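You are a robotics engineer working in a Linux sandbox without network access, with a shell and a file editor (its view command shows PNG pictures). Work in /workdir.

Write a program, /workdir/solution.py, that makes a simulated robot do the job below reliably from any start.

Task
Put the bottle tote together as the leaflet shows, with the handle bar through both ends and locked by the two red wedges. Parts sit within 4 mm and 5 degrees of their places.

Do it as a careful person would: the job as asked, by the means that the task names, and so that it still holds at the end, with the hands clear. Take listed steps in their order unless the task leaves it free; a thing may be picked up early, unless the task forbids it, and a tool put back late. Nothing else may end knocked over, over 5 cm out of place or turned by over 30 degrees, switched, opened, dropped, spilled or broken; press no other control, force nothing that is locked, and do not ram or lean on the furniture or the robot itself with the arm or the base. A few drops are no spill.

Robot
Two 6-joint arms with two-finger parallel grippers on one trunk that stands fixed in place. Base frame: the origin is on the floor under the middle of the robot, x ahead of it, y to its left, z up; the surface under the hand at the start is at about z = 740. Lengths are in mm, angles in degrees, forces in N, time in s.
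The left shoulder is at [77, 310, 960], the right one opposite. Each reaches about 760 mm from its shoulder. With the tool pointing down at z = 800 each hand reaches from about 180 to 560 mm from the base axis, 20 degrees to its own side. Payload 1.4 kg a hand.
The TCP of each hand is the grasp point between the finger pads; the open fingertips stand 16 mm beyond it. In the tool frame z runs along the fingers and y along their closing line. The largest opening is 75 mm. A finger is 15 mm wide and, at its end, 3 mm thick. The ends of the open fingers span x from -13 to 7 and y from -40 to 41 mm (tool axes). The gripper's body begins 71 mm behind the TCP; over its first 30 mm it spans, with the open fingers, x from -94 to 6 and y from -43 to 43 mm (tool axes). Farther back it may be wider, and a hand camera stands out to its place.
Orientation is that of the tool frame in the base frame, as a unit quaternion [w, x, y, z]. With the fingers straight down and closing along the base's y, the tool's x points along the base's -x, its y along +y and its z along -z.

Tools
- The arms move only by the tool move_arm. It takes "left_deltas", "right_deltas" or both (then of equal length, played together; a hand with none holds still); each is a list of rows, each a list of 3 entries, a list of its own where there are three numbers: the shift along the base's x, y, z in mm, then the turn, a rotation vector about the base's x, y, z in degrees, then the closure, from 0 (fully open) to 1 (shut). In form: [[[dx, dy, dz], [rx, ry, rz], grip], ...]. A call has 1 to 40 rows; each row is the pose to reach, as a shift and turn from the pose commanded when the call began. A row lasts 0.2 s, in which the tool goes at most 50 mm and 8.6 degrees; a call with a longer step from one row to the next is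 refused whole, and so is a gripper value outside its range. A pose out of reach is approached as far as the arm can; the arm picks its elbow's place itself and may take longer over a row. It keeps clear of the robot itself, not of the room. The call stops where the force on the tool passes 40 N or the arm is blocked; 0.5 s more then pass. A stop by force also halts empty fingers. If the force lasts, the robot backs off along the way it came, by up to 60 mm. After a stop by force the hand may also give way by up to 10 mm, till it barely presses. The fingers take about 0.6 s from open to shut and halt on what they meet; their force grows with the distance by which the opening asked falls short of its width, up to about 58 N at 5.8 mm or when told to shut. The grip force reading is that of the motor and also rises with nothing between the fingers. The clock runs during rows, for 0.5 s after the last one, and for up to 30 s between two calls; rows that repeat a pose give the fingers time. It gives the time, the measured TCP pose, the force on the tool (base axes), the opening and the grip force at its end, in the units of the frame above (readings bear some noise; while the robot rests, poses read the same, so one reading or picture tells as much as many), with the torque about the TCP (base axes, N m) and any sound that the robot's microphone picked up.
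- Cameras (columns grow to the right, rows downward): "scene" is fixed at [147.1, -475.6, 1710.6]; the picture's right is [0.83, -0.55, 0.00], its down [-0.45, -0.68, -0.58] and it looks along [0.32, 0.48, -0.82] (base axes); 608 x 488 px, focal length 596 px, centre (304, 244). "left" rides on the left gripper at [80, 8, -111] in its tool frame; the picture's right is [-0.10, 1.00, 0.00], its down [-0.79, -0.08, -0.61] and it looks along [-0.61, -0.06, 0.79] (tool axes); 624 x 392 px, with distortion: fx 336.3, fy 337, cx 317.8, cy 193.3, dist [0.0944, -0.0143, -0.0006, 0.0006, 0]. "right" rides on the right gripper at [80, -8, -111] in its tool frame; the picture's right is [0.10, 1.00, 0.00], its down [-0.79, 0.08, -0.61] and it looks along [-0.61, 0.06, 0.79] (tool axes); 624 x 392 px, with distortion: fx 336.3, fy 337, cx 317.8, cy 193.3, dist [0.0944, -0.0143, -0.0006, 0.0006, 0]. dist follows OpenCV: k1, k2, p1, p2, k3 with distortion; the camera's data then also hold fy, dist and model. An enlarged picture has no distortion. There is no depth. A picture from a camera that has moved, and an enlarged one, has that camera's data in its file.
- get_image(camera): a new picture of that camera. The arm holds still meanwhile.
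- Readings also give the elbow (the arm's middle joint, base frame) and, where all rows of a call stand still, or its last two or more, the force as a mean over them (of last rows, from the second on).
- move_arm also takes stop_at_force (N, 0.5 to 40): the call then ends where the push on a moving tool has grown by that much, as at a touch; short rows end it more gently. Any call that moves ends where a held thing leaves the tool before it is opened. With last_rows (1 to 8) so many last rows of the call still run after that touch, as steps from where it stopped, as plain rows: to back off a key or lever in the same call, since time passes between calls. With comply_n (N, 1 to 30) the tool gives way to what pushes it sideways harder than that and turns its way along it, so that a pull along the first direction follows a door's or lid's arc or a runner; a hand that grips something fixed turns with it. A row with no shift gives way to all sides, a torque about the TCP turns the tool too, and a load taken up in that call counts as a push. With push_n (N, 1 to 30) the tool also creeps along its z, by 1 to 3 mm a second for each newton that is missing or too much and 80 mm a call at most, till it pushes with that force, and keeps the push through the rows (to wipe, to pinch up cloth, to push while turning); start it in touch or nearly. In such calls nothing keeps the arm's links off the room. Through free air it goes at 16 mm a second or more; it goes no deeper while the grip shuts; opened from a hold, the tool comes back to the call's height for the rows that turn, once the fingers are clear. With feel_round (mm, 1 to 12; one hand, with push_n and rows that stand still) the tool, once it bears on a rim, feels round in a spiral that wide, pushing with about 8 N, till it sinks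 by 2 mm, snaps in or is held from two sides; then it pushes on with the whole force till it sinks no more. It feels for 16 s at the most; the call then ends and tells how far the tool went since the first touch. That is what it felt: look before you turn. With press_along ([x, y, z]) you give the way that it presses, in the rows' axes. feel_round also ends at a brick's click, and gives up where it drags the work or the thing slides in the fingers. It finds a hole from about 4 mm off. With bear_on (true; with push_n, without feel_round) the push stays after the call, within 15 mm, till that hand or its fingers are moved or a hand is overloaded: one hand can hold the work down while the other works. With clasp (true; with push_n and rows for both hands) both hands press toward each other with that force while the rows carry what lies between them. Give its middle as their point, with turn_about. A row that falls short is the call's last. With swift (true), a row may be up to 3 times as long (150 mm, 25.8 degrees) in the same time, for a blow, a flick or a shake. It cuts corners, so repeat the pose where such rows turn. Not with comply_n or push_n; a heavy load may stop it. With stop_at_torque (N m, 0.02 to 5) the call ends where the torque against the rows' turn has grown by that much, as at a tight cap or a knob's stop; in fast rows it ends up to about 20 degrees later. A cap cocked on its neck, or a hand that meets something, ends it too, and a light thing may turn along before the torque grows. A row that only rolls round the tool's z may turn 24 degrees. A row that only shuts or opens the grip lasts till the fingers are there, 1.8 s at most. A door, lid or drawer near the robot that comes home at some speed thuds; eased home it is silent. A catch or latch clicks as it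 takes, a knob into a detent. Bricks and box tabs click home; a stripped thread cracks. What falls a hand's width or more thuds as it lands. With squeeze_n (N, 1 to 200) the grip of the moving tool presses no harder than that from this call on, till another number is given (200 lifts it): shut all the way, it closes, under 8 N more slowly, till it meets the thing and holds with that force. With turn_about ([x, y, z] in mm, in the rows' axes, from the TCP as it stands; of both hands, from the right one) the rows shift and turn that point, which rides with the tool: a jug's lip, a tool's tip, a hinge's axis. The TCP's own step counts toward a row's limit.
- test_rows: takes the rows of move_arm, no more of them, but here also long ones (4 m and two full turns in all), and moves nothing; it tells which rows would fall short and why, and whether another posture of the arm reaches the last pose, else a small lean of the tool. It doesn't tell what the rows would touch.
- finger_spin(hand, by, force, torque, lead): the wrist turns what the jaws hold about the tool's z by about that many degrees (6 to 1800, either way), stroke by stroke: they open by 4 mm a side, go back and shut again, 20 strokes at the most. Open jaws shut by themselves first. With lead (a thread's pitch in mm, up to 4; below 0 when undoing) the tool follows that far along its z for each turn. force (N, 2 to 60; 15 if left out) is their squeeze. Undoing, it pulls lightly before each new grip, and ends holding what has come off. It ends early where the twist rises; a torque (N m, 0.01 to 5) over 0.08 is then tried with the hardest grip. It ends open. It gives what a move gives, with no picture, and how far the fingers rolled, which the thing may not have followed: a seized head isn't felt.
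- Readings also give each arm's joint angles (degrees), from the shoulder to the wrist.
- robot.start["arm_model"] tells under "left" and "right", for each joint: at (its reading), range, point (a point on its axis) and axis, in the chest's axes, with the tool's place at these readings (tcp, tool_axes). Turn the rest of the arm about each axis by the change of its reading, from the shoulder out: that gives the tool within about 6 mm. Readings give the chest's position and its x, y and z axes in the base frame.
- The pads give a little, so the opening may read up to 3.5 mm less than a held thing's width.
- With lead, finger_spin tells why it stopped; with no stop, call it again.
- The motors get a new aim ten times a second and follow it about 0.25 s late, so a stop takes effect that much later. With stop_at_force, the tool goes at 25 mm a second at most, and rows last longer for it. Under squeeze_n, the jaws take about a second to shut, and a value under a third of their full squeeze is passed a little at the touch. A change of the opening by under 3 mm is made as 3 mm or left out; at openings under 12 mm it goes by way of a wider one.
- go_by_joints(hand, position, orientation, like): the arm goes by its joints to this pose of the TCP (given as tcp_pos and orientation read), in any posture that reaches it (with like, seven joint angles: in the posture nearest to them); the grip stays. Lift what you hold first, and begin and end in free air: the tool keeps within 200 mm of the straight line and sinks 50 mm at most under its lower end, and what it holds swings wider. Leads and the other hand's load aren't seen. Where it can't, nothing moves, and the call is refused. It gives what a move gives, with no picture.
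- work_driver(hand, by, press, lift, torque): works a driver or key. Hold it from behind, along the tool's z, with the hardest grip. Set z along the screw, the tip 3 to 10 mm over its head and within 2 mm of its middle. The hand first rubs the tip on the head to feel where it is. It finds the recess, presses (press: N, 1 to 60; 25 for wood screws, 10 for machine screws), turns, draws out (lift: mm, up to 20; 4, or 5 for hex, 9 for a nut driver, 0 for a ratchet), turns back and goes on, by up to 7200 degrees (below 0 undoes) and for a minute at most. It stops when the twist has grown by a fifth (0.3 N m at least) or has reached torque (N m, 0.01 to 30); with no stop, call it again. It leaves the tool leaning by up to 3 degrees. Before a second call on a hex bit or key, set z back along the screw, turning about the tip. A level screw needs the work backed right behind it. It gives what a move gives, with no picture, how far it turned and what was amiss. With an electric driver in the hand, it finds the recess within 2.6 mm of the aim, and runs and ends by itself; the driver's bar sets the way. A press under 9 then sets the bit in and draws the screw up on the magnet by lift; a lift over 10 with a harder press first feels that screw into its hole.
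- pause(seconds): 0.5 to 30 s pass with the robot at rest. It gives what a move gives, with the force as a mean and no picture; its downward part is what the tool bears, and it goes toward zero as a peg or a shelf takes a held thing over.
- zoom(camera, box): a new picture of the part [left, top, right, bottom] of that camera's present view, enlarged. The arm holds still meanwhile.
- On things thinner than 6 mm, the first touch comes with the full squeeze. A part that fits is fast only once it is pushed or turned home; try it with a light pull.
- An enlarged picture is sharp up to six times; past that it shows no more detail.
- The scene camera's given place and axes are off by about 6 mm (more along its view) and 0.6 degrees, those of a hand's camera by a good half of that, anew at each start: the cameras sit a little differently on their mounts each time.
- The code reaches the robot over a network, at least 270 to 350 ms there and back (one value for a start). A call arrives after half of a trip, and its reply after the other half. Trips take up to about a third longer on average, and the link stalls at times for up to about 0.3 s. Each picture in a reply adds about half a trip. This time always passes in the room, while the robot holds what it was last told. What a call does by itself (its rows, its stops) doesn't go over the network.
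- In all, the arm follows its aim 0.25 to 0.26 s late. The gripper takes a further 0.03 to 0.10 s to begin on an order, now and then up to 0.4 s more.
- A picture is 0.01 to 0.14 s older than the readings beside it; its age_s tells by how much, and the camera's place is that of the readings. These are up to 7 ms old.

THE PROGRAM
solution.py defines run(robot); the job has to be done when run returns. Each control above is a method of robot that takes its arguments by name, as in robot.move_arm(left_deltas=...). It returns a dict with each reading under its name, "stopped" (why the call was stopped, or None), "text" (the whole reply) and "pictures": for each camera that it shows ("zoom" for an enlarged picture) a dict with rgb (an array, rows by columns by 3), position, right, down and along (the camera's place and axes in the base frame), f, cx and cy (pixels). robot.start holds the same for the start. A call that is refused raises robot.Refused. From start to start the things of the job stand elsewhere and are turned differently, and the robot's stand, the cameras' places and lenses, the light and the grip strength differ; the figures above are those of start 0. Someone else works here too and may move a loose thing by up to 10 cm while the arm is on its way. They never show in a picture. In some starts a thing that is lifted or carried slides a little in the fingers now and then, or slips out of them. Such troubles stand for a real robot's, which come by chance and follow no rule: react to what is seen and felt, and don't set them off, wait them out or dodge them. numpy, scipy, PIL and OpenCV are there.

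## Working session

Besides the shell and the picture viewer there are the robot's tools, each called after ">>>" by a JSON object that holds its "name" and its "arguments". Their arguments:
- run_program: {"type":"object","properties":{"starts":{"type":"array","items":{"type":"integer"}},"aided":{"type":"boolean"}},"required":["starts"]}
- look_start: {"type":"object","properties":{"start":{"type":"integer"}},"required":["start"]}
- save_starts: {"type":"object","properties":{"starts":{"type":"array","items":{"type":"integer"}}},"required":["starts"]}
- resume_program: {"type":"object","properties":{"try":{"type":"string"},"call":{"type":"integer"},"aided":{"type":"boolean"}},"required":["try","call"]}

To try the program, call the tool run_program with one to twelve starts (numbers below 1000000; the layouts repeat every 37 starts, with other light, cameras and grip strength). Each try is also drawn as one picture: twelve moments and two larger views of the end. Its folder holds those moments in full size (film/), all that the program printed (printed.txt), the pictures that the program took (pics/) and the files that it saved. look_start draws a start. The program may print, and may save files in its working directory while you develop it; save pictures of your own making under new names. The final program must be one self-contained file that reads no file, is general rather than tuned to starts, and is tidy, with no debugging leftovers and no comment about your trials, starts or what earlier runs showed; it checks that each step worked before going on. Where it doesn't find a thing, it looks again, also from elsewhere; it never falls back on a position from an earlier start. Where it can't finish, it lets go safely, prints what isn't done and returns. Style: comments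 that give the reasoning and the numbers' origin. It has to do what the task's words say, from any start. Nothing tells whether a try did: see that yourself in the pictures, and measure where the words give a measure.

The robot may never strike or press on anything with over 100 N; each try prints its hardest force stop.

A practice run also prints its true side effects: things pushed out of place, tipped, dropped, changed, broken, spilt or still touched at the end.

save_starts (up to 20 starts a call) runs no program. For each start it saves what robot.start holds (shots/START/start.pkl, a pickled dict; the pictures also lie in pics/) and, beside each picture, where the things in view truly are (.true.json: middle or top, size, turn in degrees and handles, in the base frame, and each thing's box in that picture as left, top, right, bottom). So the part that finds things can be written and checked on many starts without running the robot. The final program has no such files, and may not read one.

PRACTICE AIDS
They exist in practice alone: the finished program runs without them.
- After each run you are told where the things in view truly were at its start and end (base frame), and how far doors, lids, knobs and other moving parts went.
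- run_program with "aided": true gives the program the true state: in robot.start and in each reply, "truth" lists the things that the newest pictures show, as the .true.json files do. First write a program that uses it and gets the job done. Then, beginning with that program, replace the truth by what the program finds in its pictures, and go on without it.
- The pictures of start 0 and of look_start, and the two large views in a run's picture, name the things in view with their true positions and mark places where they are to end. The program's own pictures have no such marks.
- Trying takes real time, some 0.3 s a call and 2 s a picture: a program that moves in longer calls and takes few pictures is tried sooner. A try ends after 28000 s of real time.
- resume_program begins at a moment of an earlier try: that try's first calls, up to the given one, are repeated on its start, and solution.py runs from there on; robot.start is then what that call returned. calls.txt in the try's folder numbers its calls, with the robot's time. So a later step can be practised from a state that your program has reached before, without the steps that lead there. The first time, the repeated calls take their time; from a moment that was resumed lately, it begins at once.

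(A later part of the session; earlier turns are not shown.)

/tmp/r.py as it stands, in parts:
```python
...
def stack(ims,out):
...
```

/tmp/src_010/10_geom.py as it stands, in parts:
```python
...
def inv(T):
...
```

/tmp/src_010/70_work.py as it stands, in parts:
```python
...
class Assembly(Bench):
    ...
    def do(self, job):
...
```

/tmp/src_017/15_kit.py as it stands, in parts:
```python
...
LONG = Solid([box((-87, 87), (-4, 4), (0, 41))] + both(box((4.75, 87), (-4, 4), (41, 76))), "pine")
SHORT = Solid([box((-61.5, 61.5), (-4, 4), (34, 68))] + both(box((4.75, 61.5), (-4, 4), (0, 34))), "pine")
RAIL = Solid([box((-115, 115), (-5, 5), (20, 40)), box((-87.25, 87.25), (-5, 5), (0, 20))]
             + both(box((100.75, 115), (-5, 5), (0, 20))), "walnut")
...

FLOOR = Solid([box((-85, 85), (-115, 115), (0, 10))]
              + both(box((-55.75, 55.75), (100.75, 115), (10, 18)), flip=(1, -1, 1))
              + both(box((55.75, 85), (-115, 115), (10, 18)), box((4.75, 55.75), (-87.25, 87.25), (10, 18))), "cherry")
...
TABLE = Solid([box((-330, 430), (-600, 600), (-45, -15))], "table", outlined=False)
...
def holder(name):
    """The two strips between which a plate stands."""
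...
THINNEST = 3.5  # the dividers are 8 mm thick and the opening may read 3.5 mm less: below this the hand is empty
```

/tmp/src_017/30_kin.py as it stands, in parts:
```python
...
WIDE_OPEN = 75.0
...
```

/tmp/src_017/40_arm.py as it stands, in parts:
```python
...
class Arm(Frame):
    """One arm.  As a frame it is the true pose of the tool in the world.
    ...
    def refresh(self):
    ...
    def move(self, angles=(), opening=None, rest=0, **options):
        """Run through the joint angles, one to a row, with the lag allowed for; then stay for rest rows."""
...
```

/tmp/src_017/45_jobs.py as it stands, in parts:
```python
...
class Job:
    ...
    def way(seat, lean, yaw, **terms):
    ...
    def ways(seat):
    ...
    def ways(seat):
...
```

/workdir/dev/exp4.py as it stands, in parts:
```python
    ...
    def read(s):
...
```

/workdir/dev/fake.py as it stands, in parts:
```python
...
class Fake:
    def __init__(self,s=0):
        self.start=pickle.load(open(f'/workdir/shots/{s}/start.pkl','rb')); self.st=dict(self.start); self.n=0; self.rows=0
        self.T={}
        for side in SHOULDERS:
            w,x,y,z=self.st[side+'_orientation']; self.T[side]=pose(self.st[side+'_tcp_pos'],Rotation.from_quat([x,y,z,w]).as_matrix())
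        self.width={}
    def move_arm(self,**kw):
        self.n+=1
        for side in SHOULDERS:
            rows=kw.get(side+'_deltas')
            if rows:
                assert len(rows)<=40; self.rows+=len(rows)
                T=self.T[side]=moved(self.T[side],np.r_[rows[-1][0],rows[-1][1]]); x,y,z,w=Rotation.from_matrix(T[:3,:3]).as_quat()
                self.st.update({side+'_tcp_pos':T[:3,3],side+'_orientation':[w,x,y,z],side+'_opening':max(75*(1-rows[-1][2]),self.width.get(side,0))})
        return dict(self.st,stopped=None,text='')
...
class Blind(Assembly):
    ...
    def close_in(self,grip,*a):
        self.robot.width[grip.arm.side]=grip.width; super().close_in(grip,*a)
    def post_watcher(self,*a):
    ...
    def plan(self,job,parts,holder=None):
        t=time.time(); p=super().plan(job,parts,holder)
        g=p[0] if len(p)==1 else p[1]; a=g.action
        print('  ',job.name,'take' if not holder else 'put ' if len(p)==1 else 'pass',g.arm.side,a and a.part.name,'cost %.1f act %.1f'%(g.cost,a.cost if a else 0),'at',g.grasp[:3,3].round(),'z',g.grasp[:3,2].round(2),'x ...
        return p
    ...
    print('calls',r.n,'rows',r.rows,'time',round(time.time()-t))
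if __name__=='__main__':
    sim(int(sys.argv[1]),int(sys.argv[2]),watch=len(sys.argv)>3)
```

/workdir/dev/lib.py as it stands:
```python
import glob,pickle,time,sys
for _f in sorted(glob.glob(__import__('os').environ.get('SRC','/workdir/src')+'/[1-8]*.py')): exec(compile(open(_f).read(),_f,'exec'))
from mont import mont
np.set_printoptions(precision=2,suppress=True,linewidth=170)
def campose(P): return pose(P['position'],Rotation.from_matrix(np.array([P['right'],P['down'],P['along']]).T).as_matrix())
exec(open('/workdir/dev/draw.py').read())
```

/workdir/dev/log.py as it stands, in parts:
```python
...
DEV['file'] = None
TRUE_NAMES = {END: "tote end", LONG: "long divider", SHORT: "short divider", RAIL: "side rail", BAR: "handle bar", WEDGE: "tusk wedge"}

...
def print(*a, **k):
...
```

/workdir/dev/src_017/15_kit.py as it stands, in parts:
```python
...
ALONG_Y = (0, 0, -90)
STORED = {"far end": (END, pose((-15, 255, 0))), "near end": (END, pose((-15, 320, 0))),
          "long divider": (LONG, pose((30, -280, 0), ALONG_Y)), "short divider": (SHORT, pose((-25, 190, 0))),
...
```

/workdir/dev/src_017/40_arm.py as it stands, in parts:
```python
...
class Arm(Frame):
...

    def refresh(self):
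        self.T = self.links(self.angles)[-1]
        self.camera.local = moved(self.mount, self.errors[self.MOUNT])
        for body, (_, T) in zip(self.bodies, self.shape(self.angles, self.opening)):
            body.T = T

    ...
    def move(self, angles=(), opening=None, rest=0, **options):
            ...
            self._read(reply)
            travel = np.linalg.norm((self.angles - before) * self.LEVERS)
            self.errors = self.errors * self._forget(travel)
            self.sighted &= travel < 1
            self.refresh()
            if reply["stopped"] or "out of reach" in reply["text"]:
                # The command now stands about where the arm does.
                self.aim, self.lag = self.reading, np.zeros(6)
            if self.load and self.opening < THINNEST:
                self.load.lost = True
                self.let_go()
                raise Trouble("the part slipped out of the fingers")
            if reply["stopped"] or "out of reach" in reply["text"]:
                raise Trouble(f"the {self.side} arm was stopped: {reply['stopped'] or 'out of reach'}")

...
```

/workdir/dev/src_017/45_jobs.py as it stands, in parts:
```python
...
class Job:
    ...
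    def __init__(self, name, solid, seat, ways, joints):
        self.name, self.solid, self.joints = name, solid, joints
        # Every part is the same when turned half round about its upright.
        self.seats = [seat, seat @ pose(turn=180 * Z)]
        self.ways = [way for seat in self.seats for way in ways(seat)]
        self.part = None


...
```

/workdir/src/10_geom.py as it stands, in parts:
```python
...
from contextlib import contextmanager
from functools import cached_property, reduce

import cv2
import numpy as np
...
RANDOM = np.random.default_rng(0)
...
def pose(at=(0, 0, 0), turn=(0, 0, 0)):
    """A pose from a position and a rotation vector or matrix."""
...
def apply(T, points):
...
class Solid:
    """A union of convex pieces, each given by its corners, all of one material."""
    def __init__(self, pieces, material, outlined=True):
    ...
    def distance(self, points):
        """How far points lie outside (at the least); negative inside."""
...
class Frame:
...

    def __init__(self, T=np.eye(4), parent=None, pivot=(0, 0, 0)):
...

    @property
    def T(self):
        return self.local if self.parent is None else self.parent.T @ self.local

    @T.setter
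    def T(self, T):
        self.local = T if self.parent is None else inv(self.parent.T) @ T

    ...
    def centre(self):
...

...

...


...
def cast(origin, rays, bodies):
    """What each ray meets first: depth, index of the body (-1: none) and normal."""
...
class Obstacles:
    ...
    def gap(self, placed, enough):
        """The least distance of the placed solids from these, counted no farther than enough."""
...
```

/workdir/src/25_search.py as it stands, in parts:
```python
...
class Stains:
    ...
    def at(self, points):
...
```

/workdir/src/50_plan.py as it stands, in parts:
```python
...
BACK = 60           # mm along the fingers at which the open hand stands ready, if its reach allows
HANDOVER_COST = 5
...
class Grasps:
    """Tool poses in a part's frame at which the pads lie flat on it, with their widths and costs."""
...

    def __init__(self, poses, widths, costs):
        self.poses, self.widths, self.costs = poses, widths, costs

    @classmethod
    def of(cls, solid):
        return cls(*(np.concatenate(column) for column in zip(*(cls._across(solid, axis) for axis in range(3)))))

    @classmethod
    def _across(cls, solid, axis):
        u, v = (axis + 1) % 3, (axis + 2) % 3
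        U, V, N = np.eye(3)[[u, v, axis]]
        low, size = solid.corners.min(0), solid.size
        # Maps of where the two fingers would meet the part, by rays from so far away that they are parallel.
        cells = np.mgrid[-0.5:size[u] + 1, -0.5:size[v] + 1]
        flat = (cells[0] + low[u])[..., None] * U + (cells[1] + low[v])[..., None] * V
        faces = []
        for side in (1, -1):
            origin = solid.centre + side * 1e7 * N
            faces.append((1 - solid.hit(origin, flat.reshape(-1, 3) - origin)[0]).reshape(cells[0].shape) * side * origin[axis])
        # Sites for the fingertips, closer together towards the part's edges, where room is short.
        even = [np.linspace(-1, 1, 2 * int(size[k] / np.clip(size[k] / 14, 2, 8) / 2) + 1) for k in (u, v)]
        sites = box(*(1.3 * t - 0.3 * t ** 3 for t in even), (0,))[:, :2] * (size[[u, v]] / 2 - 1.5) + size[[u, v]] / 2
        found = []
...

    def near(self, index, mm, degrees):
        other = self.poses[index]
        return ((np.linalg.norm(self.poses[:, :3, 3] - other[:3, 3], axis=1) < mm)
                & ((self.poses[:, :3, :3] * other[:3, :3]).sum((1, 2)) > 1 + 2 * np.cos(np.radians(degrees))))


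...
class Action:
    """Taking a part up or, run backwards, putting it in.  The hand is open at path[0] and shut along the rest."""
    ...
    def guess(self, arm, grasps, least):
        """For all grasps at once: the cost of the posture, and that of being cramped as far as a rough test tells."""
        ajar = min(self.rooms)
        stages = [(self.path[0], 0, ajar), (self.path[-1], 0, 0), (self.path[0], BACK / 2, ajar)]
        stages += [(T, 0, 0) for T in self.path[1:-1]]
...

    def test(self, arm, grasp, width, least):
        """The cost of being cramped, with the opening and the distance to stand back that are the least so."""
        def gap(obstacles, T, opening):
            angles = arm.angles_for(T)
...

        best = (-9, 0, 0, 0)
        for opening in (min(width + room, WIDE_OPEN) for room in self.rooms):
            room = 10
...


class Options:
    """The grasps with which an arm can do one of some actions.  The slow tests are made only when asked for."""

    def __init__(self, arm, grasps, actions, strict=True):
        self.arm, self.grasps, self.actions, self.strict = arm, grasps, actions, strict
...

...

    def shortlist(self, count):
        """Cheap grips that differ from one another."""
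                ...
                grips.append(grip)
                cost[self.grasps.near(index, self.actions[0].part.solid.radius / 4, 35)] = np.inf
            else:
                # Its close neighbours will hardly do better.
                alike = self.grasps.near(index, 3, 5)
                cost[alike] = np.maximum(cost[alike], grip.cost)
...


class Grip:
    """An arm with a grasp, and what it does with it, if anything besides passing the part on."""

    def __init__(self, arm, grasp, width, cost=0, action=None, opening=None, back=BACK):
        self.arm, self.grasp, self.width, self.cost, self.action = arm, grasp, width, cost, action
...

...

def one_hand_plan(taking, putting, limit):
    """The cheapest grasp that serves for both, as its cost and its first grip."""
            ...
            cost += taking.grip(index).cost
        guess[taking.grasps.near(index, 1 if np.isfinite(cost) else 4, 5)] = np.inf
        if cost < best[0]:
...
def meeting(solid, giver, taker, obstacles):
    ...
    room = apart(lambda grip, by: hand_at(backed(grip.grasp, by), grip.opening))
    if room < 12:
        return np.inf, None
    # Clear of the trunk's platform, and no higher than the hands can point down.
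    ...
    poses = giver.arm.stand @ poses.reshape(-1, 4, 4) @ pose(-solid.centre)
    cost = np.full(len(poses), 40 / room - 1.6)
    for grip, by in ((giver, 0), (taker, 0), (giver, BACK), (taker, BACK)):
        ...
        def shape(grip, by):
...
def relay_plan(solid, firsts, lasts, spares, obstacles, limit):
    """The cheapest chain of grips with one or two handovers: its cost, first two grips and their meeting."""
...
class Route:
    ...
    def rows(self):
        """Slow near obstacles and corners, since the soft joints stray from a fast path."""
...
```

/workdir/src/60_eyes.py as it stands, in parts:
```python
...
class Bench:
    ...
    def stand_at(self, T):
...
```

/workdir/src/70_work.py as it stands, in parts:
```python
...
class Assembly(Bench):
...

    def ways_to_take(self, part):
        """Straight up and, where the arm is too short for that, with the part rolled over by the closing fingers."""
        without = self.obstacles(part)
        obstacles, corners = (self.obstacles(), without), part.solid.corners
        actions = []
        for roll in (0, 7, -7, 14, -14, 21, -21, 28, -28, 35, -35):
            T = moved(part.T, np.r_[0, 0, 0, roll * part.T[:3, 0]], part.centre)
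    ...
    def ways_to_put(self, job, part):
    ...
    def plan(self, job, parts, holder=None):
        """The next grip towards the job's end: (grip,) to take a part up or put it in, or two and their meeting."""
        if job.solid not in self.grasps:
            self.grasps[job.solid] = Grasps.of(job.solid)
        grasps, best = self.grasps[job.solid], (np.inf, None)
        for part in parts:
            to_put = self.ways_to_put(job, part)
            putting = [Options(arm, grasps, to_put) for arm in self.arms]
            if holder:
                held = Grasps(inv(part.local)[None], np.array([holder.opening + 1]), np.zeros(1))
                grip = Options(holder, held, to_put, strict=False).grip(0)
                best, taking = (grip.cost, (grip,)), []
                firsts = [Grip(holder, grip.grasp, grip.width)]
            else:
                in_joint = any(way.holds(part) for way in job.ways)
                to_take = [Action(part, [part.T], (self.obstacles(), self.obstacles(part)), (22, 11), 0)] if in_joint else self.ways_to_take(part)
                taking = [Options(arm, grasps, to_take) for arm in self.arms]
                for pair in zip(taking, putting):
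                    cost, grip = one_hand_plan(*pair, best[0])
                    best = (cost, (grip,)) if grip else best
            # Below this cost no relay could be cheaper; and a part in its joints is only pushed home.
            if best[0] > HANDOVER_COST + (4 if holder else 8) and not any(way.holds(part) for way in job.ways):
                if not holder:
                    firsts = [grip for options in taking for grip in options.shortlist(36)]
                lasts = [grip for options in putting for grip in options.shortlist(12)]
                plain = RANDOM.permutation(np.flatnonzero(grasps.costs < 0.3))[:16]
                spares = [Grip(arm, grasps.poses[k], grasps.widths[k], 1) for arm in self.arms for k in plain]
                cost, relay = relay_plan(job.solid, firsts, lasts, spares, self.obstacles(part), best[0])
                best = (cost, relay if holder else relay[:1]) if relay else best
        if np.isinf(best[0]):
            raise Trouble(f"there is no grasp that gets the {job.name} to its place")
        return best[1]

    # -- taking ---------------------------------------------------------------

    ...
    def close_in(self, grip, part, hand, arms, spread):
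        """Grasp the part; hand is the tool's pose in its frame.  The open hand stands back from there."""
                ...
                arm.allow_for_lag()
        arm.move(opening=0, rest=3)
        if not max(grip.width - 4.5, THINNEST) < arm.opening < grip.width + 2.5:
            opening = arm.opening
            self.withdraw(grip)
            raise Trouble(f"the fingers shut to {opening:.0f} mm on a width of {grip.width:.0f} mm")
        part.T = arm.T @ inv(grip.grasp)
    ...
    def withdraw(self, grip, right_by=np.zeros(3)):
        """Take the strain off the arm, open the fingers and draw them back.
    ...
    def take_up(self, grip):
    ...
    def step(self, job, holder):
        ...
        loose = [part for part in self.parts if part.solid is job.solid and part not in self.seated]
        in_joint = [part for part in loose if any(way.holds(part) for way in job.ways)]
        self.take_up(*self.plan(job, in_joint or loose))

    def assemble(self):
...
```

```bash
cd /workdir && cat > dev/drops.py <<'E'
"""Planner on randomly dropped parts: python3 dev/drops.py FROM TO [jobs]"""
from fake import *
import io, contextlib
from scipy.ndimage import maximum_filter
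STANDS=[(475,0)]*11+[(525,0)]*2+[(475,50)]*3+[(525,50)]*2+[(475,100),(525,100)]
NAMES=['far end','near end','long divider','short divider','rail 2','rail 1','bar','wedge 2','wedge 1']
def dense(solid,rng):
    pts=solid.centre+(solid.size+2)*(rng.random((int(solid.size.prod()/6)+20000,3))-.5); d=solid.distance(pts)
    pts=pts[(d<0)&(d>-.6)]; return np.vstack([solid.skin,pts[:2500]])
def heightmap(bodies):
    H=np.full((760,1200),-15.)
    for b in bodies:
        if b.solid in (TABLE,): continue
        c=apply(b.T,b.solid.corners); lo=np.clip(np.floor(c.min(0)[:2]+(330,600)).astype(int),0,H.shape); hi=np.clip(np.ceil(c.max(0)[:2]+(330,600)).astype(int),0,H.shape)
        g=np.stack(np.meshgrid(np.arange(lo[0],hi[0])-330+.5,np.arange(lo[1],hi[1])-600+.5,indexing='ij'),-1); sh=g.shape[:2]; g=g.reshape(-1,2)
        o=np.array([0,0,1e6]); out=[]
        for part in np.array_split(g,1+len(g)//20000):
            r,_,_=cast(o,np.c_[part,np.zeros(len(part))]-o,[b]); out.append((1-r)*1e6)
        H[lo[0]:hi[0],lo[1]:hi[1]]=np.maximum(H[lo[0]:hi[0],lo[1]:hi[1]],np.concatenate(out).reshape(sh))
    return H
def settle_part(solid,H,xy,rng):
    com=solid.filling.mean(0); P=dense(solid,rng)-com
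    def height(R,xy):
        q=P@R.T; i=np.clip((q[:,0]+xy[0]+330).astype(int),0,759); j=np.clip((q[:,1]+xy[1]+600).astype(int),0,1199)
        return (H[i,j]-q[:,2]).max()
    R=Rotation.random(random_state=rng.integers(1<<30)).as_matrix(); h=height(R,xy)
    for k in range(2500):
        v=10**rng.uniform(-1,1.1); w=rng.normal(size=3)*v*(1,1,.3); d=rng.normal(size=2)*v*rng.integers(2)
        R2=Rotation.from_rotvec(w,degrees=True).as_matrix()@R; h2=height(R2,xy+d)
        if h2<h-.25*np.linalg.norm(d)*(k>600)-.002*abs(w[2])*solid.radius*.3: R,xy,h=R2,xy+d,h2
    return pose(np.r_[xy,h],R)@pose(-com)
def case(seed,jobs=range(9)):
    rng=np.random.default_rng(seed); x0,y0=STANDS[rng.integers(len(STANDS))]; k=list(jobs)[seed%len(jobs)]
    r=Fake(); a=Blind(r); a.watch=False; a.stand_at(pose((-x0,-y0,-755)))
    for arm in a.arms:
        arm.errors[:9]=rng.normal(size=9)*Arm.SPREAD[:9]*[.5,.5,.5,1,1,1,.6,.2,.5]; arm.refresh()
    named={p.name:p for p in a.parts}
    for job,n in list(zip(a.jobs,NAMES))[:k]: named[n].T=job.seats[0]; job.part=named[n]
    part,job=named[NAMES[k]],a.jobs[k]
    H=heightmap([b for b in a.bodies if b is not part])
    goal=job.ways[0].at(job.ways[0].start)[:2,3] if rng.random()<.8 else np.array([330-x0,-y0])
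    while True:
        xy=part.centre[:2]+rng.random()*(goal-part.centre[:2])+rng.normal(size=2)*45
        T=settle_part(part.solid,H,xy,rng)
        if apply(T,part.solid.corners)[:,2].min()<60: break
    part.T=T
    # The twin is out of the way, so that the dropped one has to be used.
    for other in a.parts:
        if other.solid is part.solid and other is not part and other not in a.seated: other.solid=copy.copy(other.solid)
    a.jobs=a.jobs[:k+1]
    return a,part,job,(x0,y0)
if __name__=='__main__':
    jobs=eval(sys.argv[3]) if len(sys.argv)>3 else range(9)
    seeds=eval(sys.argv[1]) if sys.argv[1][0]=='[' else range(int(sys.argv[1]),int(sys.argv[2]))
    for seed in seeds:
        a,part,job,stand=case(seed,jobs); T,c=part.T,part.centre; t=time.time(); out=io.StringIO(); res='ok'
        real=a.step; count=[0]
        def step(*args):
            count[0]+=1
            if out.getvalue().count('no grasp')>=1: raise KeyError
            return real(*args)
        a.step=step
        with contextlib.redirect_stdout(out):
            try: a.assemble()
            except (Trouble,KeyError) as e: res='FAIL'
        text=out.getvalue().splitlines()
        steps=' '.join(l.split('cost')[0].replace(job.name,'').split()[0][:4]+':'+l.split('cost ')[1].split()[0] if 'cost' in l else '{'+l[:28]+'}' for l in text)
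        print(seed,res,stand,part.name,c.round(),'up',T[2,:3].round(1),'t',round(time.time()-t),steps[:200],flush=True)
E
export OMP_NUM_THREADS=1; (timeout 560 python3 dev/drops.py 0 45 > /tmp/d0.txt 2>&1 &) ; timeout 560 python3 dev/drops.py 45 90 > /tmp/d1.txt 2>&1; sleep 5; cat /tmp/d0.txt /tmp/d1.txt | sort -k5,6 | cut -c1-150
```

```text
15 ok (475, 100) bar [  72. -256.   25.] up [ 0.1 -1.   0. ] t 20 take:1.1 pass:5.4 put:5.4
24 ok (475, 0) bar [ 102. -370.   10.] up [-0.  1.  0.] t 11 take:1.9 pass:6.0 put:5.9
33 ok (525, 50) bar [ 129. -383.   10.] up [ 0. -1. -0.] t 12 take:2.5 pass:1.0 pass:5.8 put:5.2
42 ok (475, 0) bar [  13. -196.   10.] up [ 0. -1. -0.] t 11 take:2.3 pass:6.4 put:5.7
51 ok (475, 0) bar [ 110. -331.   10.] up [ 0. -1.  0.] t 14 take:2.0 pass:5.4 put:5.1
6 ok (475, 0) bar [ 105. -250.   10.] up [ 0.  1. -0.] t 12 take:1.9 pass:5.4 put:5.1
60 ok (475, 0) bar [ 114. -248.   14.] up [ 0.  -0.5  0.9] t 12 take:2.7 pass:7.4 put:6.5
69 ok (475, 0) bar [ 150. -260.   27.] up [ 0. -1. -0.] t 12 take:1.1 pass:6.8 put:6.6
78 ok (475, 50) bar [  17. -165.   11.] up [-0.  0.  1.] t 6 take:5.3 put:5.5
87 ok (525, 0) bar [ 128. -350.   10.] up [ 0. -1.  0.] t 9 take:8.9 put:7.8
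0 ok (525, 50) far end [ 84. 207.  46.] up [-0.5  0.9 -0. ] t 1 take:2.2 put:1.9
18 ok (525, 50) far end [ -9. 133.  56.] up [-0.   0.9  0.4] t 2 take:3.4 put:2.0
27 ok (475, 0) far end [-32.  36.  24.] up [-0. -1.  0.] t 1 take:6.1 put:2.2
36 ok (475, 0) far end [ -2. -77.  24.] up [-0.  1.  0.] t 2 take:7.8 pass:2.2 put:2.0
45 ok (475, 100) far end [-29. -35.  24.] up [ 0.  1. -0.] t 1 take:6.2 put:2.6
54 ok (475, 0) far end [-52.  65.  24.] up [-0. -1.  0.] t 2 take:7.1 pass:2.3 put:2.0
63 ok (475, 0) far end [ -4. -58.  24.] up [-0.  1.  0.] t 1 take:7.1 put:2.3
72 ok (525, 100) far end [ 39. -38.  24.] up [-0. -1. -0.] t 1 take:8.2 put:2.2
81 ok (475, 0) far end [-37.  86.  24.] up [-0. -1.  0.] t 2 take:4.7 pass:2.3 put:2.0
9 ok (475, 0) far end [-10.  76.  24.] up [ 0. -1.  0.] t 2 take:4.9 pass:2.3 put:2.0
11 FAIL (475, 0) long divider [-177.   21.    3.] up [-0.2 -1.   0. ] t 5 {there is no grasp that gets }
2 FAIL (525, 50) long divider [ -53. -197.   44.] up [-0. -1.  0.] t 4 {there is no grasp that gets }
20 FAIL (525, 50) long divider [  55. -193.   15.] up [ 0.  -1.  -0.2] t 4 {there is no grasp that gets }
29 FAIL (475, 100) long divider [-116.   19.   14.] up [-0.3 -1.  -0.1] t 3 {there is no grasp that gets }
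38 FAIL (475, 0) long divider [-146.  -69.    8.] up [ 0.2 -1.  -0.1] t 4 {there is no grasp that gets }
47 FAIL (475, 0) long divider [-117.    1.    7.] up [-0.   0.9 -0.5] t 5 {there is no grasp that gets }
56 FAIL (475, 0) long divider [  64. -154.   24.] up [ 0.2  1.  -0.1] t 5 {there is no grasp that gets }
65 ok (475, 0) long divider [-103. -134.   38.] up [ 0.  -0.3 -1. ] t 14 take:1.3 pass:3.8 put:3.4
74 FAIL (475, 0) long divider [  42. -137.   27.] up [ 0.   0.8 -0.6] t 4 {there is no grasp that gets }
83 FAIL (475, 50) long divider [-134.  -39.   10.] up [-0.2 -1.   0.1] t 5 {there is no grasp that gets }
1 ok (475, 0) near end [-47. 207.  67.] up [-0.3 -0.9  0.4] t 1 take:4.0 put:2.0
10 ok (475, 50) near end [-117.  231.   11.] up [-0.   1.   0.2] t 1 take:4.9 put:2.2
19 ok (525, 0) near end [120. 335.  18.] up [-0.2 -1.  -0.1] t 2 take:4.2 pass:2.6 put:2.5
28 ok (475, 50) near end [-112.  308.   12.] up [0.  1.  0.2] t 1 take:5.0 put:2.4
37 ok (475, 0) near end [  3. 214.  61.] up [-0.1  0.8  0.5] t 1 take:3.1 put:2.1
46 ok (475, 0) near end [-162.  114.    7.] up [ 0.2  1.  -0.1] t 2 take:7.6 pass:2.3 put:2.0
55 ok (525, 100) near end [ -3. 185.  74.] up [-0.3 -0.9  0.3] t 1 take:2.7 put:1.9
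64 ok (475, 0) near end [-49. 251.  43.] up [ 0.4  0.9 -0.3] t 6 take:3.2 pass:1.9 put:1.9
73 ok (525, 50) near end [ 19. 242.  52.] up [ 0.3 -0.9 -0. ] t 4 take:4.0 pass:1.9 put:1.9
82 ok (475, 50) near end [-33. 103.  49.] up [-0.3 -1.  -0. ] t 3 take:4.2 pass:2.6 put:2.6
14 ok (475, 0) rail 1 [ -74. -185.   20.] up [-0. -0.  1.] t 9 take:1.5 put:1.7
23 FAIL (475, 0) rail 1 [-142. -157.  -10.] up [ 0. -1.  0.] t 6 {there is no grasp that gets }
32 ok (525, 50) rail 1 [ -91. -145.    5.] up [-0. -1.  0.] t 8 take:5.1 put:4.5
41 ok (475, 50) rail 1 [ -60. -236.   23.] up [ 0.  -1.  -0.2] t 24 take:3.1 pass:2.1 put:2.1
5 ok (475, 50) rail 1 [ -99. -167.    9.] up [ 0.2  1.  -0. ] t 25 take:3.2 pass:1.8 put:1.7
50 FAIL (475, 50) rail 1 [-135. -316.  -10.] up [ 0. -1. -0.] t 5 {there is no grasp that gets }
59 ok (475, 50) rail 1 [  -0. -224.   23.] up [-0.  1.  0.] t 19 take:2.9 pass:3.9 put:3.3
68 ok (475, 0) rail 1 [ -76. -183.   20.] up [ 0.1 -0.8 -0.6] t 21 take:2.6 pass:1.8 put:1.7
77 ok (475, 0) rail 1 [-142. -188.   16.] up [-0.1 -0.1  1. ] t 9 take:2.0 put:2.1
86 ok (525, 100) rail 1 [-243. -189.    5.] up [-0.  0.  1.] t 12 take:1.8 put:1.9
13 ok (525, 50) rail 2 [ 79. 122.  30.] up [ 0.1 -0.2  1. ] t 4 take:5.0 put:11.5
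22 ok (475, 50) rail 2 [-146. -143.    4.] up [0.  0.6 0.8] t 5 take:6.4 put:5.0
31 FAIL (475, 0) rail 2 [-138.   -1.  -10.] up [-0.  1. -0.] t 5 {there is no grasp that gets }
4 ok (475, 50) rail 2 [-70. -46.  50.] up [-0.5 -0.9  0.1] t 17 take:4.8 pass:3.9 put:3.8
40 ok (525, 0) rail 2 [  22. -144.   12.] up [-0.   0.9 -0.4] t 7 take:10.6 pass:7.4 put:6.8
49 ok (475, 0) rail 2 [ 58. -31.  69.] up [ 0.5 -0.8 -0.4] t 5 take:5.4 put:5.7
58 ok (475, 0) rail 2 [  11. -207.   19.] up [0.1 1.  0.1] t 10 take:7.4 put:6.3
67 ok (475, 50) rail 2 [117. -18.  19.] up [-0.1  1.  -0.1] t 10 take:12.7 pass:6.3 put:5.9
76 ok (525, 0) rail 2 [-173.  -99.  -10.] up [ 0. -1. -0.] t 10 take:6.5 pass:6.2 put:5.6
85 ok (475, 50) rail 2 [ 59. -32.  61.] up [-0.5  0.9 -0. ] t 7 take:5.5 put:5.9
12 FAIL (525, 0) short divider [-48.  22.  22.] up [0. 1. 0.] t 1 {there is no grasp that gets }
21 FAIL (475, 0) short divider [-61.   4.  22.] up [-0. -1.  0.] t 1 {there is no grasp that gets }
3 ok (525, 50) short divider [ 66. 178.  14.] up [-0.2 -1.  -0. ] t 3 take:3.8 pass:2.3 put:2.2
30 ok (475, 0) short divider [-150.  183.   -3.] up [ 0.  -1.   0.2] t 2 take:8.5 pass:2.6 put:2.5
39 FAIL (525, 100) short divider [-73.  -3.  22.] up [-0. -1.  0.] t 1 {there is no grasp that gets }
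48 ok (475, 0) short divider [-16. 181.  22.] up [-0.  1. -0.] t 3 take:4.2 pass:2.3 put:2.3
57 ok (475, 0) short divider [-37.  57.  79.] up [1.  0.2 0. ] t 2 take:1.8 put:2.2
66 ok (475, 100) short divider [-127.  195.   -1.] up [ 0.  -1.   0.2] t 2 take:5.7 pass:2.2 put:2.0
75 ok (475, 50) short divider [-104.   19.   15.] up [-0.3  0.9  0.2] t 3 take:4.3 pass:2.0 put:1.9
84 ok (475, 50) short divider [-111.   12.   12.] up [-0.3 -0.9  0.1] t 3 take:4.0 pass:2.3 put:2.3
17 FAIL (475, 50) wedge 1 [  1. 236.  24.] up [-0.9 -0.5  0. ] t 1 {there is no grasp that gets }
26 ok (525, 50) wedge 1 [-73. 245.  11.] up [-1.  0.  0.] t 1 take:3.4 put:1.5
35 ok (475, 0) wedge 1 [-161.  280.   -9.] up [-0. -1. -0.] t 1 take:4.3 put:2.8
44 ok (475, 50) wedge 1 [-143.  321.   -4.] up [-1. -0. -0.] t 2 take:3.6 pass:2.1 put:1.4
53 ok (475, 50) wedge 1 [-81. 236.   6.] up [-0. -1.  0.] t 1 take:4.6 put:4.4
62 ok (475, 0) wedge 1 [ 24. 214.  11.] up [ 1.  0. -0.] t 2 take:3.4 pass:2.0 put:1.3
71 FAIL (525, 100) wedge 1 [ 15. 254.  24.] up [-0.7  0.7 -0.1] t 1 {there is no grasp that gets }
8 FAIL (475, 50) wedge 1 [36. 74. 45.] up [-0.   0.7 -0.7] t 1 {there is no grasp that gets }
80 FAIL (475, 100) wedge 1 [-40. 352.  11.] up [ 1. -0. -0.] t 1 {there is no grasp that gets }
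89 ok (525, 50) wedge 1 [-39. 139.  16.] up [ 1.  -0.  -0.2] t 2 take:3.5 pass:2.6 put:1.6
16 FAIL (475, 0) wedge 2 [ 41. 146.  11.] up [-1.  0. -0.] t 1 {there is no grasp that gets }
25 ok (475, 0) wedge 2 [-39. 163.  19.] up [-0.  -0.9 -0.4] t 2 take:3.5 pass:2.0 put:1.3
34 FAIL (475, 0) wedge 2 [-39.  42.  24.] up [-0. -1. -0.] t 1 {there is no grasp that gets }
43 FAIL (475, 0) wedge 2 [-42.  47.  29.] up [ 1. -0.  0.] t 1 {there is no grasp that gets }
52 FAIL (525, 100) wedge 2 [-51. 143.   6.] up [-0. -1. -0.] t 1 {there is no grasp that gets }
61 FAIL (475, 0) wedge 2 [ 38. -61.  35.] up [ 0.8 -0.5  0.4] t 1 {there is no grasp that gets }
7 ok (475, 100) wedge 2 [-93. 221.  11.] up [-1. -0.  0.] t 3 take:3.0 pass:2.0 put:1.3
70 ok (525, 0) wedge 2 [ 73. 335.   6.] up [ 0.  1. -0.] t 2 take:5.0 pass:2.3 put:1.6
79 FAIL (475, 0) wedge 2 [-35.  25.  41.] up [-0.8 -0.2  0.6] t 1 {there is no grasp that gets }
88 ok (475, 0) wedge 2 [ 14. 217.  11.] up [-1. -0.  0.] t 2 take:4.7 pass:2.2 put:1.8
```

```bash
cd /workdir && python3 - <<'E'
p='src/15_kit.py'; s=open(p).read()
s=s.replace('''
FLOOR = Solid(''','''# Notches as their x, the z of their two ends, and their width.
NOTCHES = {LONG: [(0, 41, 76, 9.5)], SHORT: [(0, 0, 34, 9.5)], RAIL: [(x, 0, 20, 13.5) for x in (-94, 94)]}

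FLOOR = Solid(''',1)
s=s[:s.index('\n\n\nTHINNEST')].rstrip()+'\n\n\n'
open(p,'w').write(s)

p='src/10_geom.py'; s=open(p).read()
s=s.replace("from functools import cached_property, reduce\n","from functools import cached_property, reduce\nfrom itertools import product\n")
open(p,'w').write(s)

p='src/40_arm.py'; s=open(p).read()
s=s.replace("            if self.load and self.opening < THINNEST:\n","            if self.load and self.empty:\n")
s=s.replace('''    def refresh(self):''','''    @property
    def empty(self):
        """Whether the fingers have got to where they were told; any part holds them off by 4.5 mm or more."""
        return abs(self.opening - self.asked) < 3

    def refresh(self):''')
open(p,'w').write(s)

p='src/50_plan.py'; s=open(p).read()
s=s.replace('''    def __init__(self, poses, widths, costs):
        self.poses, self.widths, self.costs = poses, widths, costs
''','''    def __init__(self, poses, widths, costs, inside=False):
        self.poses, self.widths, self.costs, self.inside = poses, widths, costs, inside
''')
s=s.replace('''    def near(self, index, mm, degrees):
        other = self.poses[index]
        return''','''    @classmethod
    def in_notches(cls, solid):
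        """For a plate that lies flat and is too wide or hemmed in: the shut fingertips are spread in a notch."""
        found = []
        for (x, low, high, width), side, flip, lean in product(NOTCHES[solid], (1, -1), (1, -1), np.radians(range(-30, 31, 10))):
            z = side * np.cos(lean) * Y + np.sin(lean) * Z
            # The lower corner of the 11 mm wide tips stays 1.8 mm short of the plate's far face.
            depth = solid.size[1] / 2 - 1.8 - 5.5 * abs(np.sin(lean))
            for along in np.linspace(low + 6, high - 6, 7):
                T = pose((x, side * depth, along), np.c_[np.cross(flip * X, z), flip * X, z]) @ pose((-1, 0, -16))
                found.append((T, width - 7.8, 2 * abs(lean)))  # 7.8 mm: both fingers at the notch's rim
        return cls(*map(np.array, zip(*found)), inside=True)

    def shunning(self, failed):
        """The same grasps, dearer the more often one like them has failed."""
        return Grasps(self.poses, self.widths, self.costs + 6 * sum(self.near(T, 20, 25) for T in failed), self.inside)

    def near(self, other, mm, degrees):
        return''')
s=s.replace("self.grasps.near(index, self.actions","self.grasps.near(grip.grasp, self.actions").replace("self.grasps.near(index, 3, 5)","self.grasps.near(grip.grasp, 3, 5)")
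s=s.replace("taking.grasps.near(index, 1 if","taking.grasps.near(taking.grasps.poses[index], 1 if")
s=s.replace("        ajar = min(self.rooms)\n","        ajar = -grasps.widths.min() if grasps.inside else min(self.rooms)\n")
old=s[s.index('    def test(self, arm, grasp, width, least):'):s.index('        def gap(obstacles, T, opening):')]
s=s.replace(old,'''    def test(self, grip, least):
        """The cost of being cramped, with the opening and the distance to stand back that are the least so."""
        arm, grasp, width = grip.arm, grip.grasp, grip.width

''')
s=s.replace("for opening in (min(width + room, WIDE_OPEN) for room in self.rooms):","for opening in {grip.ajar(room) for room in self.rooms}:")
old=s[s.index('    def __init__(self, arm, grasps, actions, strict=True):'):s.index('    def shortlist(self, count):')]
s=s.replace(old,'''    def __init__(self, arm, grasps, actions, degrees=3, mm=1):
        """degrees and mm: the least to spare at the joints' limits and around the hand."""
        self.arm, self.grasps, self.actions, self.mm = arm, grasps, actions, mm
        self.bases, self.cramps = np.stack([action.guess(arm, grasps, degrees) for action in actions], 1)
        self.bases += grasps.costs / 2  # a grasp counts twice: for taking and for putting
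        self.guess, self.known = (self.bases + self.cramps).min(0), {}

    def grip(self, index):
        """The cheapest grip with a grasp; its cost is endless if none will do."""
        if index not in self.known:
            best = self.grasps.grip(self.arm, index, np.inf)
            for k in np.argsort(self.bases[:, index] + self.cramps[:, index]):
                if self.bases[k, index] + self.cramps[k, index] < best.cost:
                    cramp, *clearances = self.actions[k].test(best, self.mm)
                    if self.bases[k, index] + cramp < best.cost:
                        best.cost, best.action = self.bases[k, index] + cramp, self.actions[k]
                        best.opening, best.back = clearances
            self.known[index] = best
        return self.known[index]

''')
old=s[s.index('    def __init__(self, arm, grasp, width, cost=0, action=None'):s.index('def one_hand_plan')]
s=s.replace(old,'''    def __init__(self, arm, grasp, width, inside, cost=0):
        self.arm, self.grasp, self.width, self.inside, self.cost = arm, grasp, width, inside, cost
        self.action, self.opening, self.back = None, self.ajar(16), BACK

    def ajar(self, room):
        """The opening with which the fingers come and go."""
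        return 0 if self.inside else min(self.width + room, WIDE_OPEN)

    def in_the_air(self):
        return Grip(self.arm, self.grasp, self.width, self.inside)


''')
s=s.replace('''    def shunning(self, failed):''','''    def grip(self, arm, index, cost):
        return Grip(arm, self.poses[index], self.widths[index], self.inside, cost)

    def shunning(self, failed):''')
s=s.replace("    if room < 12:\n        return np.inf, None","    if room < 8:\n        return np.inf, None")
s=s.replace("cost = np.full(len(poses), 40 / room - 1.6)","cost = np.full(len(poses), 50 / room - 2)")
open(p,'w').write(s)

p='src/45_jobs.py'; s=open(p).read()
s=s.replace("        self.part = None\n","        self.part, self.failed = None, []  # the part that is in place; the grasps with which a step has failed\n")
open(p,'w').write(s)

p='src/70_work.py'; s=open(p).read()
old=s[s.index('        if job.solid not in self.grasps:'):s.index('        if np.isinf(best[0]):')]
s=s.replace(old,'''        if job.solid not in self.grasps:
            self.grasps[job.solid] = Grasps.of(job.solid)
        grasps, best = self.grasps[job.solid].shunning(job.failed), (np.inf, None)
        for part in parts:
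            to_put, in_joint = self.ways_to_put(job, part), job.holds(part)
            putting = [Options(arm, grasps, to_put) for arm in self.arms]
            if holder:
                inside = holder.asked > holder.opening
                held = Grasps(inv(part.local)[None], np.array([holder.opening + 1]), np.zeros(1), inside).shunning(job.failed)
                firsts = [held.grip(holder, 0, 0)]
                if not inside:
                    grip = Options(holder, held, to_put, degrees=0.5, mm=-1).grip(0)
                    best = (grip.cost, (grip,))
            else:
                to_take = self.ways_to_take(part, in_joint)
                taking = [Options(arm, grasps, to_take) for arm in self.arms]
                for pair in zip(taking, putting):
                    cost, grip = one_hand_plan(*pair, best[0])
                    best = (cost, (grip,)) if grip else best
            # Below this cost no relay could be cheaper; and a part in its joints is only pushed home.
            if best[0] > HANDOVER_COST + (4 if holder else 8) and not in_joint:
                if not holder:
                    if job.solid in NOTCHES:
                        notches = Grasps.in_notches(job.solid).shunning(job.failed)
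                        taking += [Options(arm, notches, to_take[:1], mm=0.3) for arm in self.arms]
                    firsts = [grip for options in taking for grip in options.shortlist(36)]
                lasts = [grip for options in putting for grip in options.shortlist(16)]
                plain = RANDOM.permutation(np.flatnonzero(grasps.costs < 0.3))[:16]
                spares = [grasps.grip(arm, index, 1) for arm in self.arms for index in plain]
                cost, relay = relay_plan(job.solid, firsts, lasts, spares, self.obstacles(part), best[0])
                best = (cost, relay if holder else relay[:1]) if relay else best
''')
s=s.replace('''    def ways_to_take(self, part):
        """Straight up and, where the arm is too short for that, with the part rolled over by the closing fingers."""
        without = self.obstacles(part)
        obstacles, corners = (self.obstacles(), without), part.solid.corners
        actions = []
''','''    def ways_to_take(self, part, in_joint):
        """Straight up and, where the arm is too short for that, with the part rolled over by the closing fingers."""
        without = self.obstacles(part)
        obstacles, corners = (self.obstacles(), without), part.solid.corners
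        if in_joint:
            return [Action(part, [part.T], obstacles, (22, 11), 0)]
        actions = []
''')
s=s.replace("in_joint = [part for part in loose if any(way.holds(part) for way in job.ways)]\n        self.take_up(*self.plan(job, in_joint or loose))","self.take_up(*self.plan(job, list(filter(job.holds, loose)) or loose))")
old=s[s.index("        arm.move(opening=0, rest=3)"):s.index("            opening = arm.opening\n")]
s=s.replace(old,'''        # Told to shut, or to go 6 mm farther than they can, the fingers press with their full force.
        arm.move(opening=grip.width + 7 if grip.inside else 0, rest=3)
        if arm.empty or not -4.5 < arm.opening - grip.width < 3.5:
''')
open(p,'w').write(s)
p='src/45_jobs.py'; s=open(p).read()
s=s.replace('''has failed
''','''has failed

    def holds(self, part):
        return any(way.holds(part) for way in self.ways)
''',1)
open(p,'w').write(s)
p='dev/fake.py'; s=open(p).read()
s=s.replace("side+'_opening':max(75*(1-rows[-1][2]),self.width.get(side,0))})","side+'_opening':(min if self.inside.get(side) else max)(75*(1-rows[-1][2]),self.width.get(side,0))})")
s=s.replace("        self.width={}\n","        self.width={}; self.inside={}\n")
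s=s.replace("        self.robot.width[grip.arm.side]=grip.width; super().close_in(grip,*a)","        self.robot.width[grip.arm.side]=grip.width; self.robot.inside[grip.arm.side]=grip.inside; super().close_in(grip,*a)\n    def withdraw(self,grip,*a):\n        super().withdraw(grip,*a); self.robot.width[grip.arm.side]=0; self.robot.inside[grip.arm.side]=False")
s=s.replace("'take' if not holder else","('notc' if g.inside else 'take') if not holder else")
open(p,'w').write(s)
E
export OMP_NUM_THREADS=1; (timeout 560 python3 dev/drops.py "[11,2,20,29,38,47,56,74,83,23,50,31]" > /tmp/d0.txt 2>&1 &) ; timeout 560 python3 dev/drops.py "[12,21,39,17,71,8,80,16,34,43,52,61,79]" > /tmp/d1.txt 2>&1; sleep 100; cat /tmp/d0.txt /tmp/d1.txt | cut -c1-150
```

```text
11 ok (475, 0) long divider [-177.   21.    3.] up [-0.2 -1.   0. ] t 13 notc:8.6 pass:4.4 put:4.0
2 ok (525, 50) long divider [ -53. -197.   44.] up [-0. -1.  0.] t 9 notc:9.3 pass:4.7 put:4.3
20 ok (525, 50) long divider [  55. -193.   15.] up [ 0.  -1.  -0.2] t 9 notc:9.0 pass:5.7 put:5.4
29 ok (475, 100) long divider [-116.   19.   14.] up [-0.3 -1.  -0.1] t 9 notc:8.9 pass:3.1 put:2.7
38 ok (475, 0) long divider [-146.  -69.    8.] up [ 0.2 -1.  -0.1] t 11 notc:8.8 pass:3.9 put:3.5
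47 ok (475, 0) long divider [-117.    1.    7.] up [-0.   0.9 -0.5] t 11 notc:8.8 pass:3.8 put:3.4
56 FAIL (475, 0) long divider [  64. -154.   24.] up [ 0.2  1.  -0.1] t 4 {there is no grasp that gets }
74 ok (475, 0) long divider [  42. -137.   27.] up [ 0.   0.8 -0.6] t 11 notc:8.9 pass:4.2 put:3.8
83 ok (475, 50) long divider [-134.  -39.   10.] up [-0.2 -1.   0.1] t 10 notc:8.6 pass:3.7 put:3.3
23 ok (475, 0) rail 1 [-142. -157.  -10.] up [ 0. -1.  0.] t 16 notc:7.6 pass:1.9 put:1.8
12 ok (525, 0) short divider [-48.  22.  22.] up [0. 1. 0.] t 2 notc:8.9 pass:2.6 put:2.5
21 ok (475, 0) short divider [-61.   4.  22.] up [-0. -1.  0.] t 3 notc:8.8 pass:2.6 put:2.5
39 ok (525, 100) short divider [-73.  -3.  22.] up [-0. -1.  0.] t 3 notc:9.4 pass:2.1 put:2.1
17 FAIL (475, 50) wedge 1 [  1. 236.  24.] up [-0.9 -0.5  0. ] t 1 {there is no grasp that gets }
71 FAIL (525, 100) wedge 1 [ 15. 254.  24.] up [-0.7  0.7 -0.1] t 1 {there is no grasp that gets }
8 FAIL (475, 50) wedge 1 [36. 74. 45.] up [-0.   0.7 -0.7] t 1 {there is no grasp that gets }
80 FAIL (475, 100) wedge 1 [-40. 352.  11.] up [ 1. -0. -0.] t 0 {there is no grasp that gets }
16 FAIL (475, 0) wedge 2 [ 41. 146.  11.] up [-1.  0. -0.] t 1 {there is no grasp that gets }
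34 FAIL (475, 0) wedge 2 [-39.  42.  24.] up [-0. -1. -0.] t 1 {there is no grasp that gets }
43 FAIL (475, 0) wedge 2 [-42.  47.  29.] up [ 1. -0.  0.] t 1 {there is no grasp that gets }
52 FAIL (525, 100) wedge 2 [-51. 143.   6.] up [-0. -1. -0.] t 1 {there is no grasp that gets }
61 FAIL (475, 0) wedge 2 [ 38. -61.  35.] up [ 0.8 -0.5  0.4] t 1 {there is no grasp that gets }
79 FAIL (475, 0) wedge 2 [-35.  25.  41.] up [-0.8 -0.2  0.6] t 1 {there is no grasp that gets }
```

```bash
cd /workdir && cat /tmp/d0.txt | tail -2 | cut -c1-150; cat > dev/t35.py <<'E'
from drops import *
for seed in eval(sys.argv[1]):
    a,part,job,stand=case(seed); g=Grasps.of(job.solid); acts=a.ways_to_take(part,False)
    print(seed,part.name,part.centre.round(),'x',part.T[:3,0].round(1),'y',part.T[:3,1].round(1),'z',part.T[:3,2].round(1))
    for arm in a.arms:
      for gg in [g]+([Grasps.in_notches(job.solid)] if job.solid in NOTCHES else []):
        o=Options(arm,gg,acts,mm=.3 if gg.inside else 1); sl=o.shortlist(36)
        print('  ',arm.side,gg.inside,'guessable',np.isfinite(o.guess).sum(),'shortlist',len(sl),[(x.grasp[:3,3].round().tolist(),x.grasp[:3,2].round(1).tolist(),round(x.width),round(x.cost)) for x in sl[:3]])
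E
OMP_NUM_THREADS=1 python3 dev/t35.py "[56,17,71,80,16,52]"
```

```text
23 ok (475, 0) rail 1 [-142. -157.  -10.] up [ 0. -1.  0.] t 16 notc:7.6 pass:1.9 put:1.8
50 ok (475, 50) rail 1 [-135. -316.  -10.] up [ 0. -1. -0.] t 19 notc:7.5 pass:1.9 put:1.8
56 long divider [  64. -154.   24.] x [-1.   0.2  0.2] y [0.2 0.  1. ] z [ 0.2  1.  -0.1]
   left False guessable 8 shortlist 0 []
   left True guessable 0 shortlist 0 []
   right False guessable 3 shortlist 0 []
   right True guessable 0 shortlist 0 []
17 wedge 1 [  1. 236.  24.] x [-0.4 -0.2 -0.9] y [ 0.8  0.3 -0.5] z [ 0.3 -0.9  0. ]
   left False guessable 13 shortlist 0 []
   right False guessable 0 shortlist 0 []
71 wedge 1 [ 15. 254.  24.] x [ 0.1  0.7 -0.7] y [0.2 0.7 0.7] z [ 1.  -0.2 -0.1]
   left False guessable 100 shortlist 2 [([-11.0, 0.0, 56.0], [0.6, 0.0, 0.8], 12, 3), ([-14.0, 0.0, 45.0], [0.5, 0.0, 0.9], 12, 7)]
   right False guessable 0 shortlist 0 []
80 wedge 1 [-40. 352.  11.] x [0. 0. 1.] y [ 0.3  1.  -0. ] z [-1.   0.3 -0. ]
   left False guessable 0 shortlist 0 []
   right False guessable 0 shortlist 0 []
16 wedge 2 [ 41. 146.  11.] x [ 0.  0. -1.] y [ 0.3 -1.   0. ] z [-1.  -0.3 -0. ]
   left False guessable 0 shortlist 0 []
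   right False guessable 0 shortlist 0 []
52 wedge 2 [-51. 143.   6.] x [ 0.6 -0.8 -0. ] y [-0. -0. -1.] z [ 0.8  0.6 -0. ]
   left False guessable 2 shortlist 0 []
   right False guessable 0 shortlist 0 []
```

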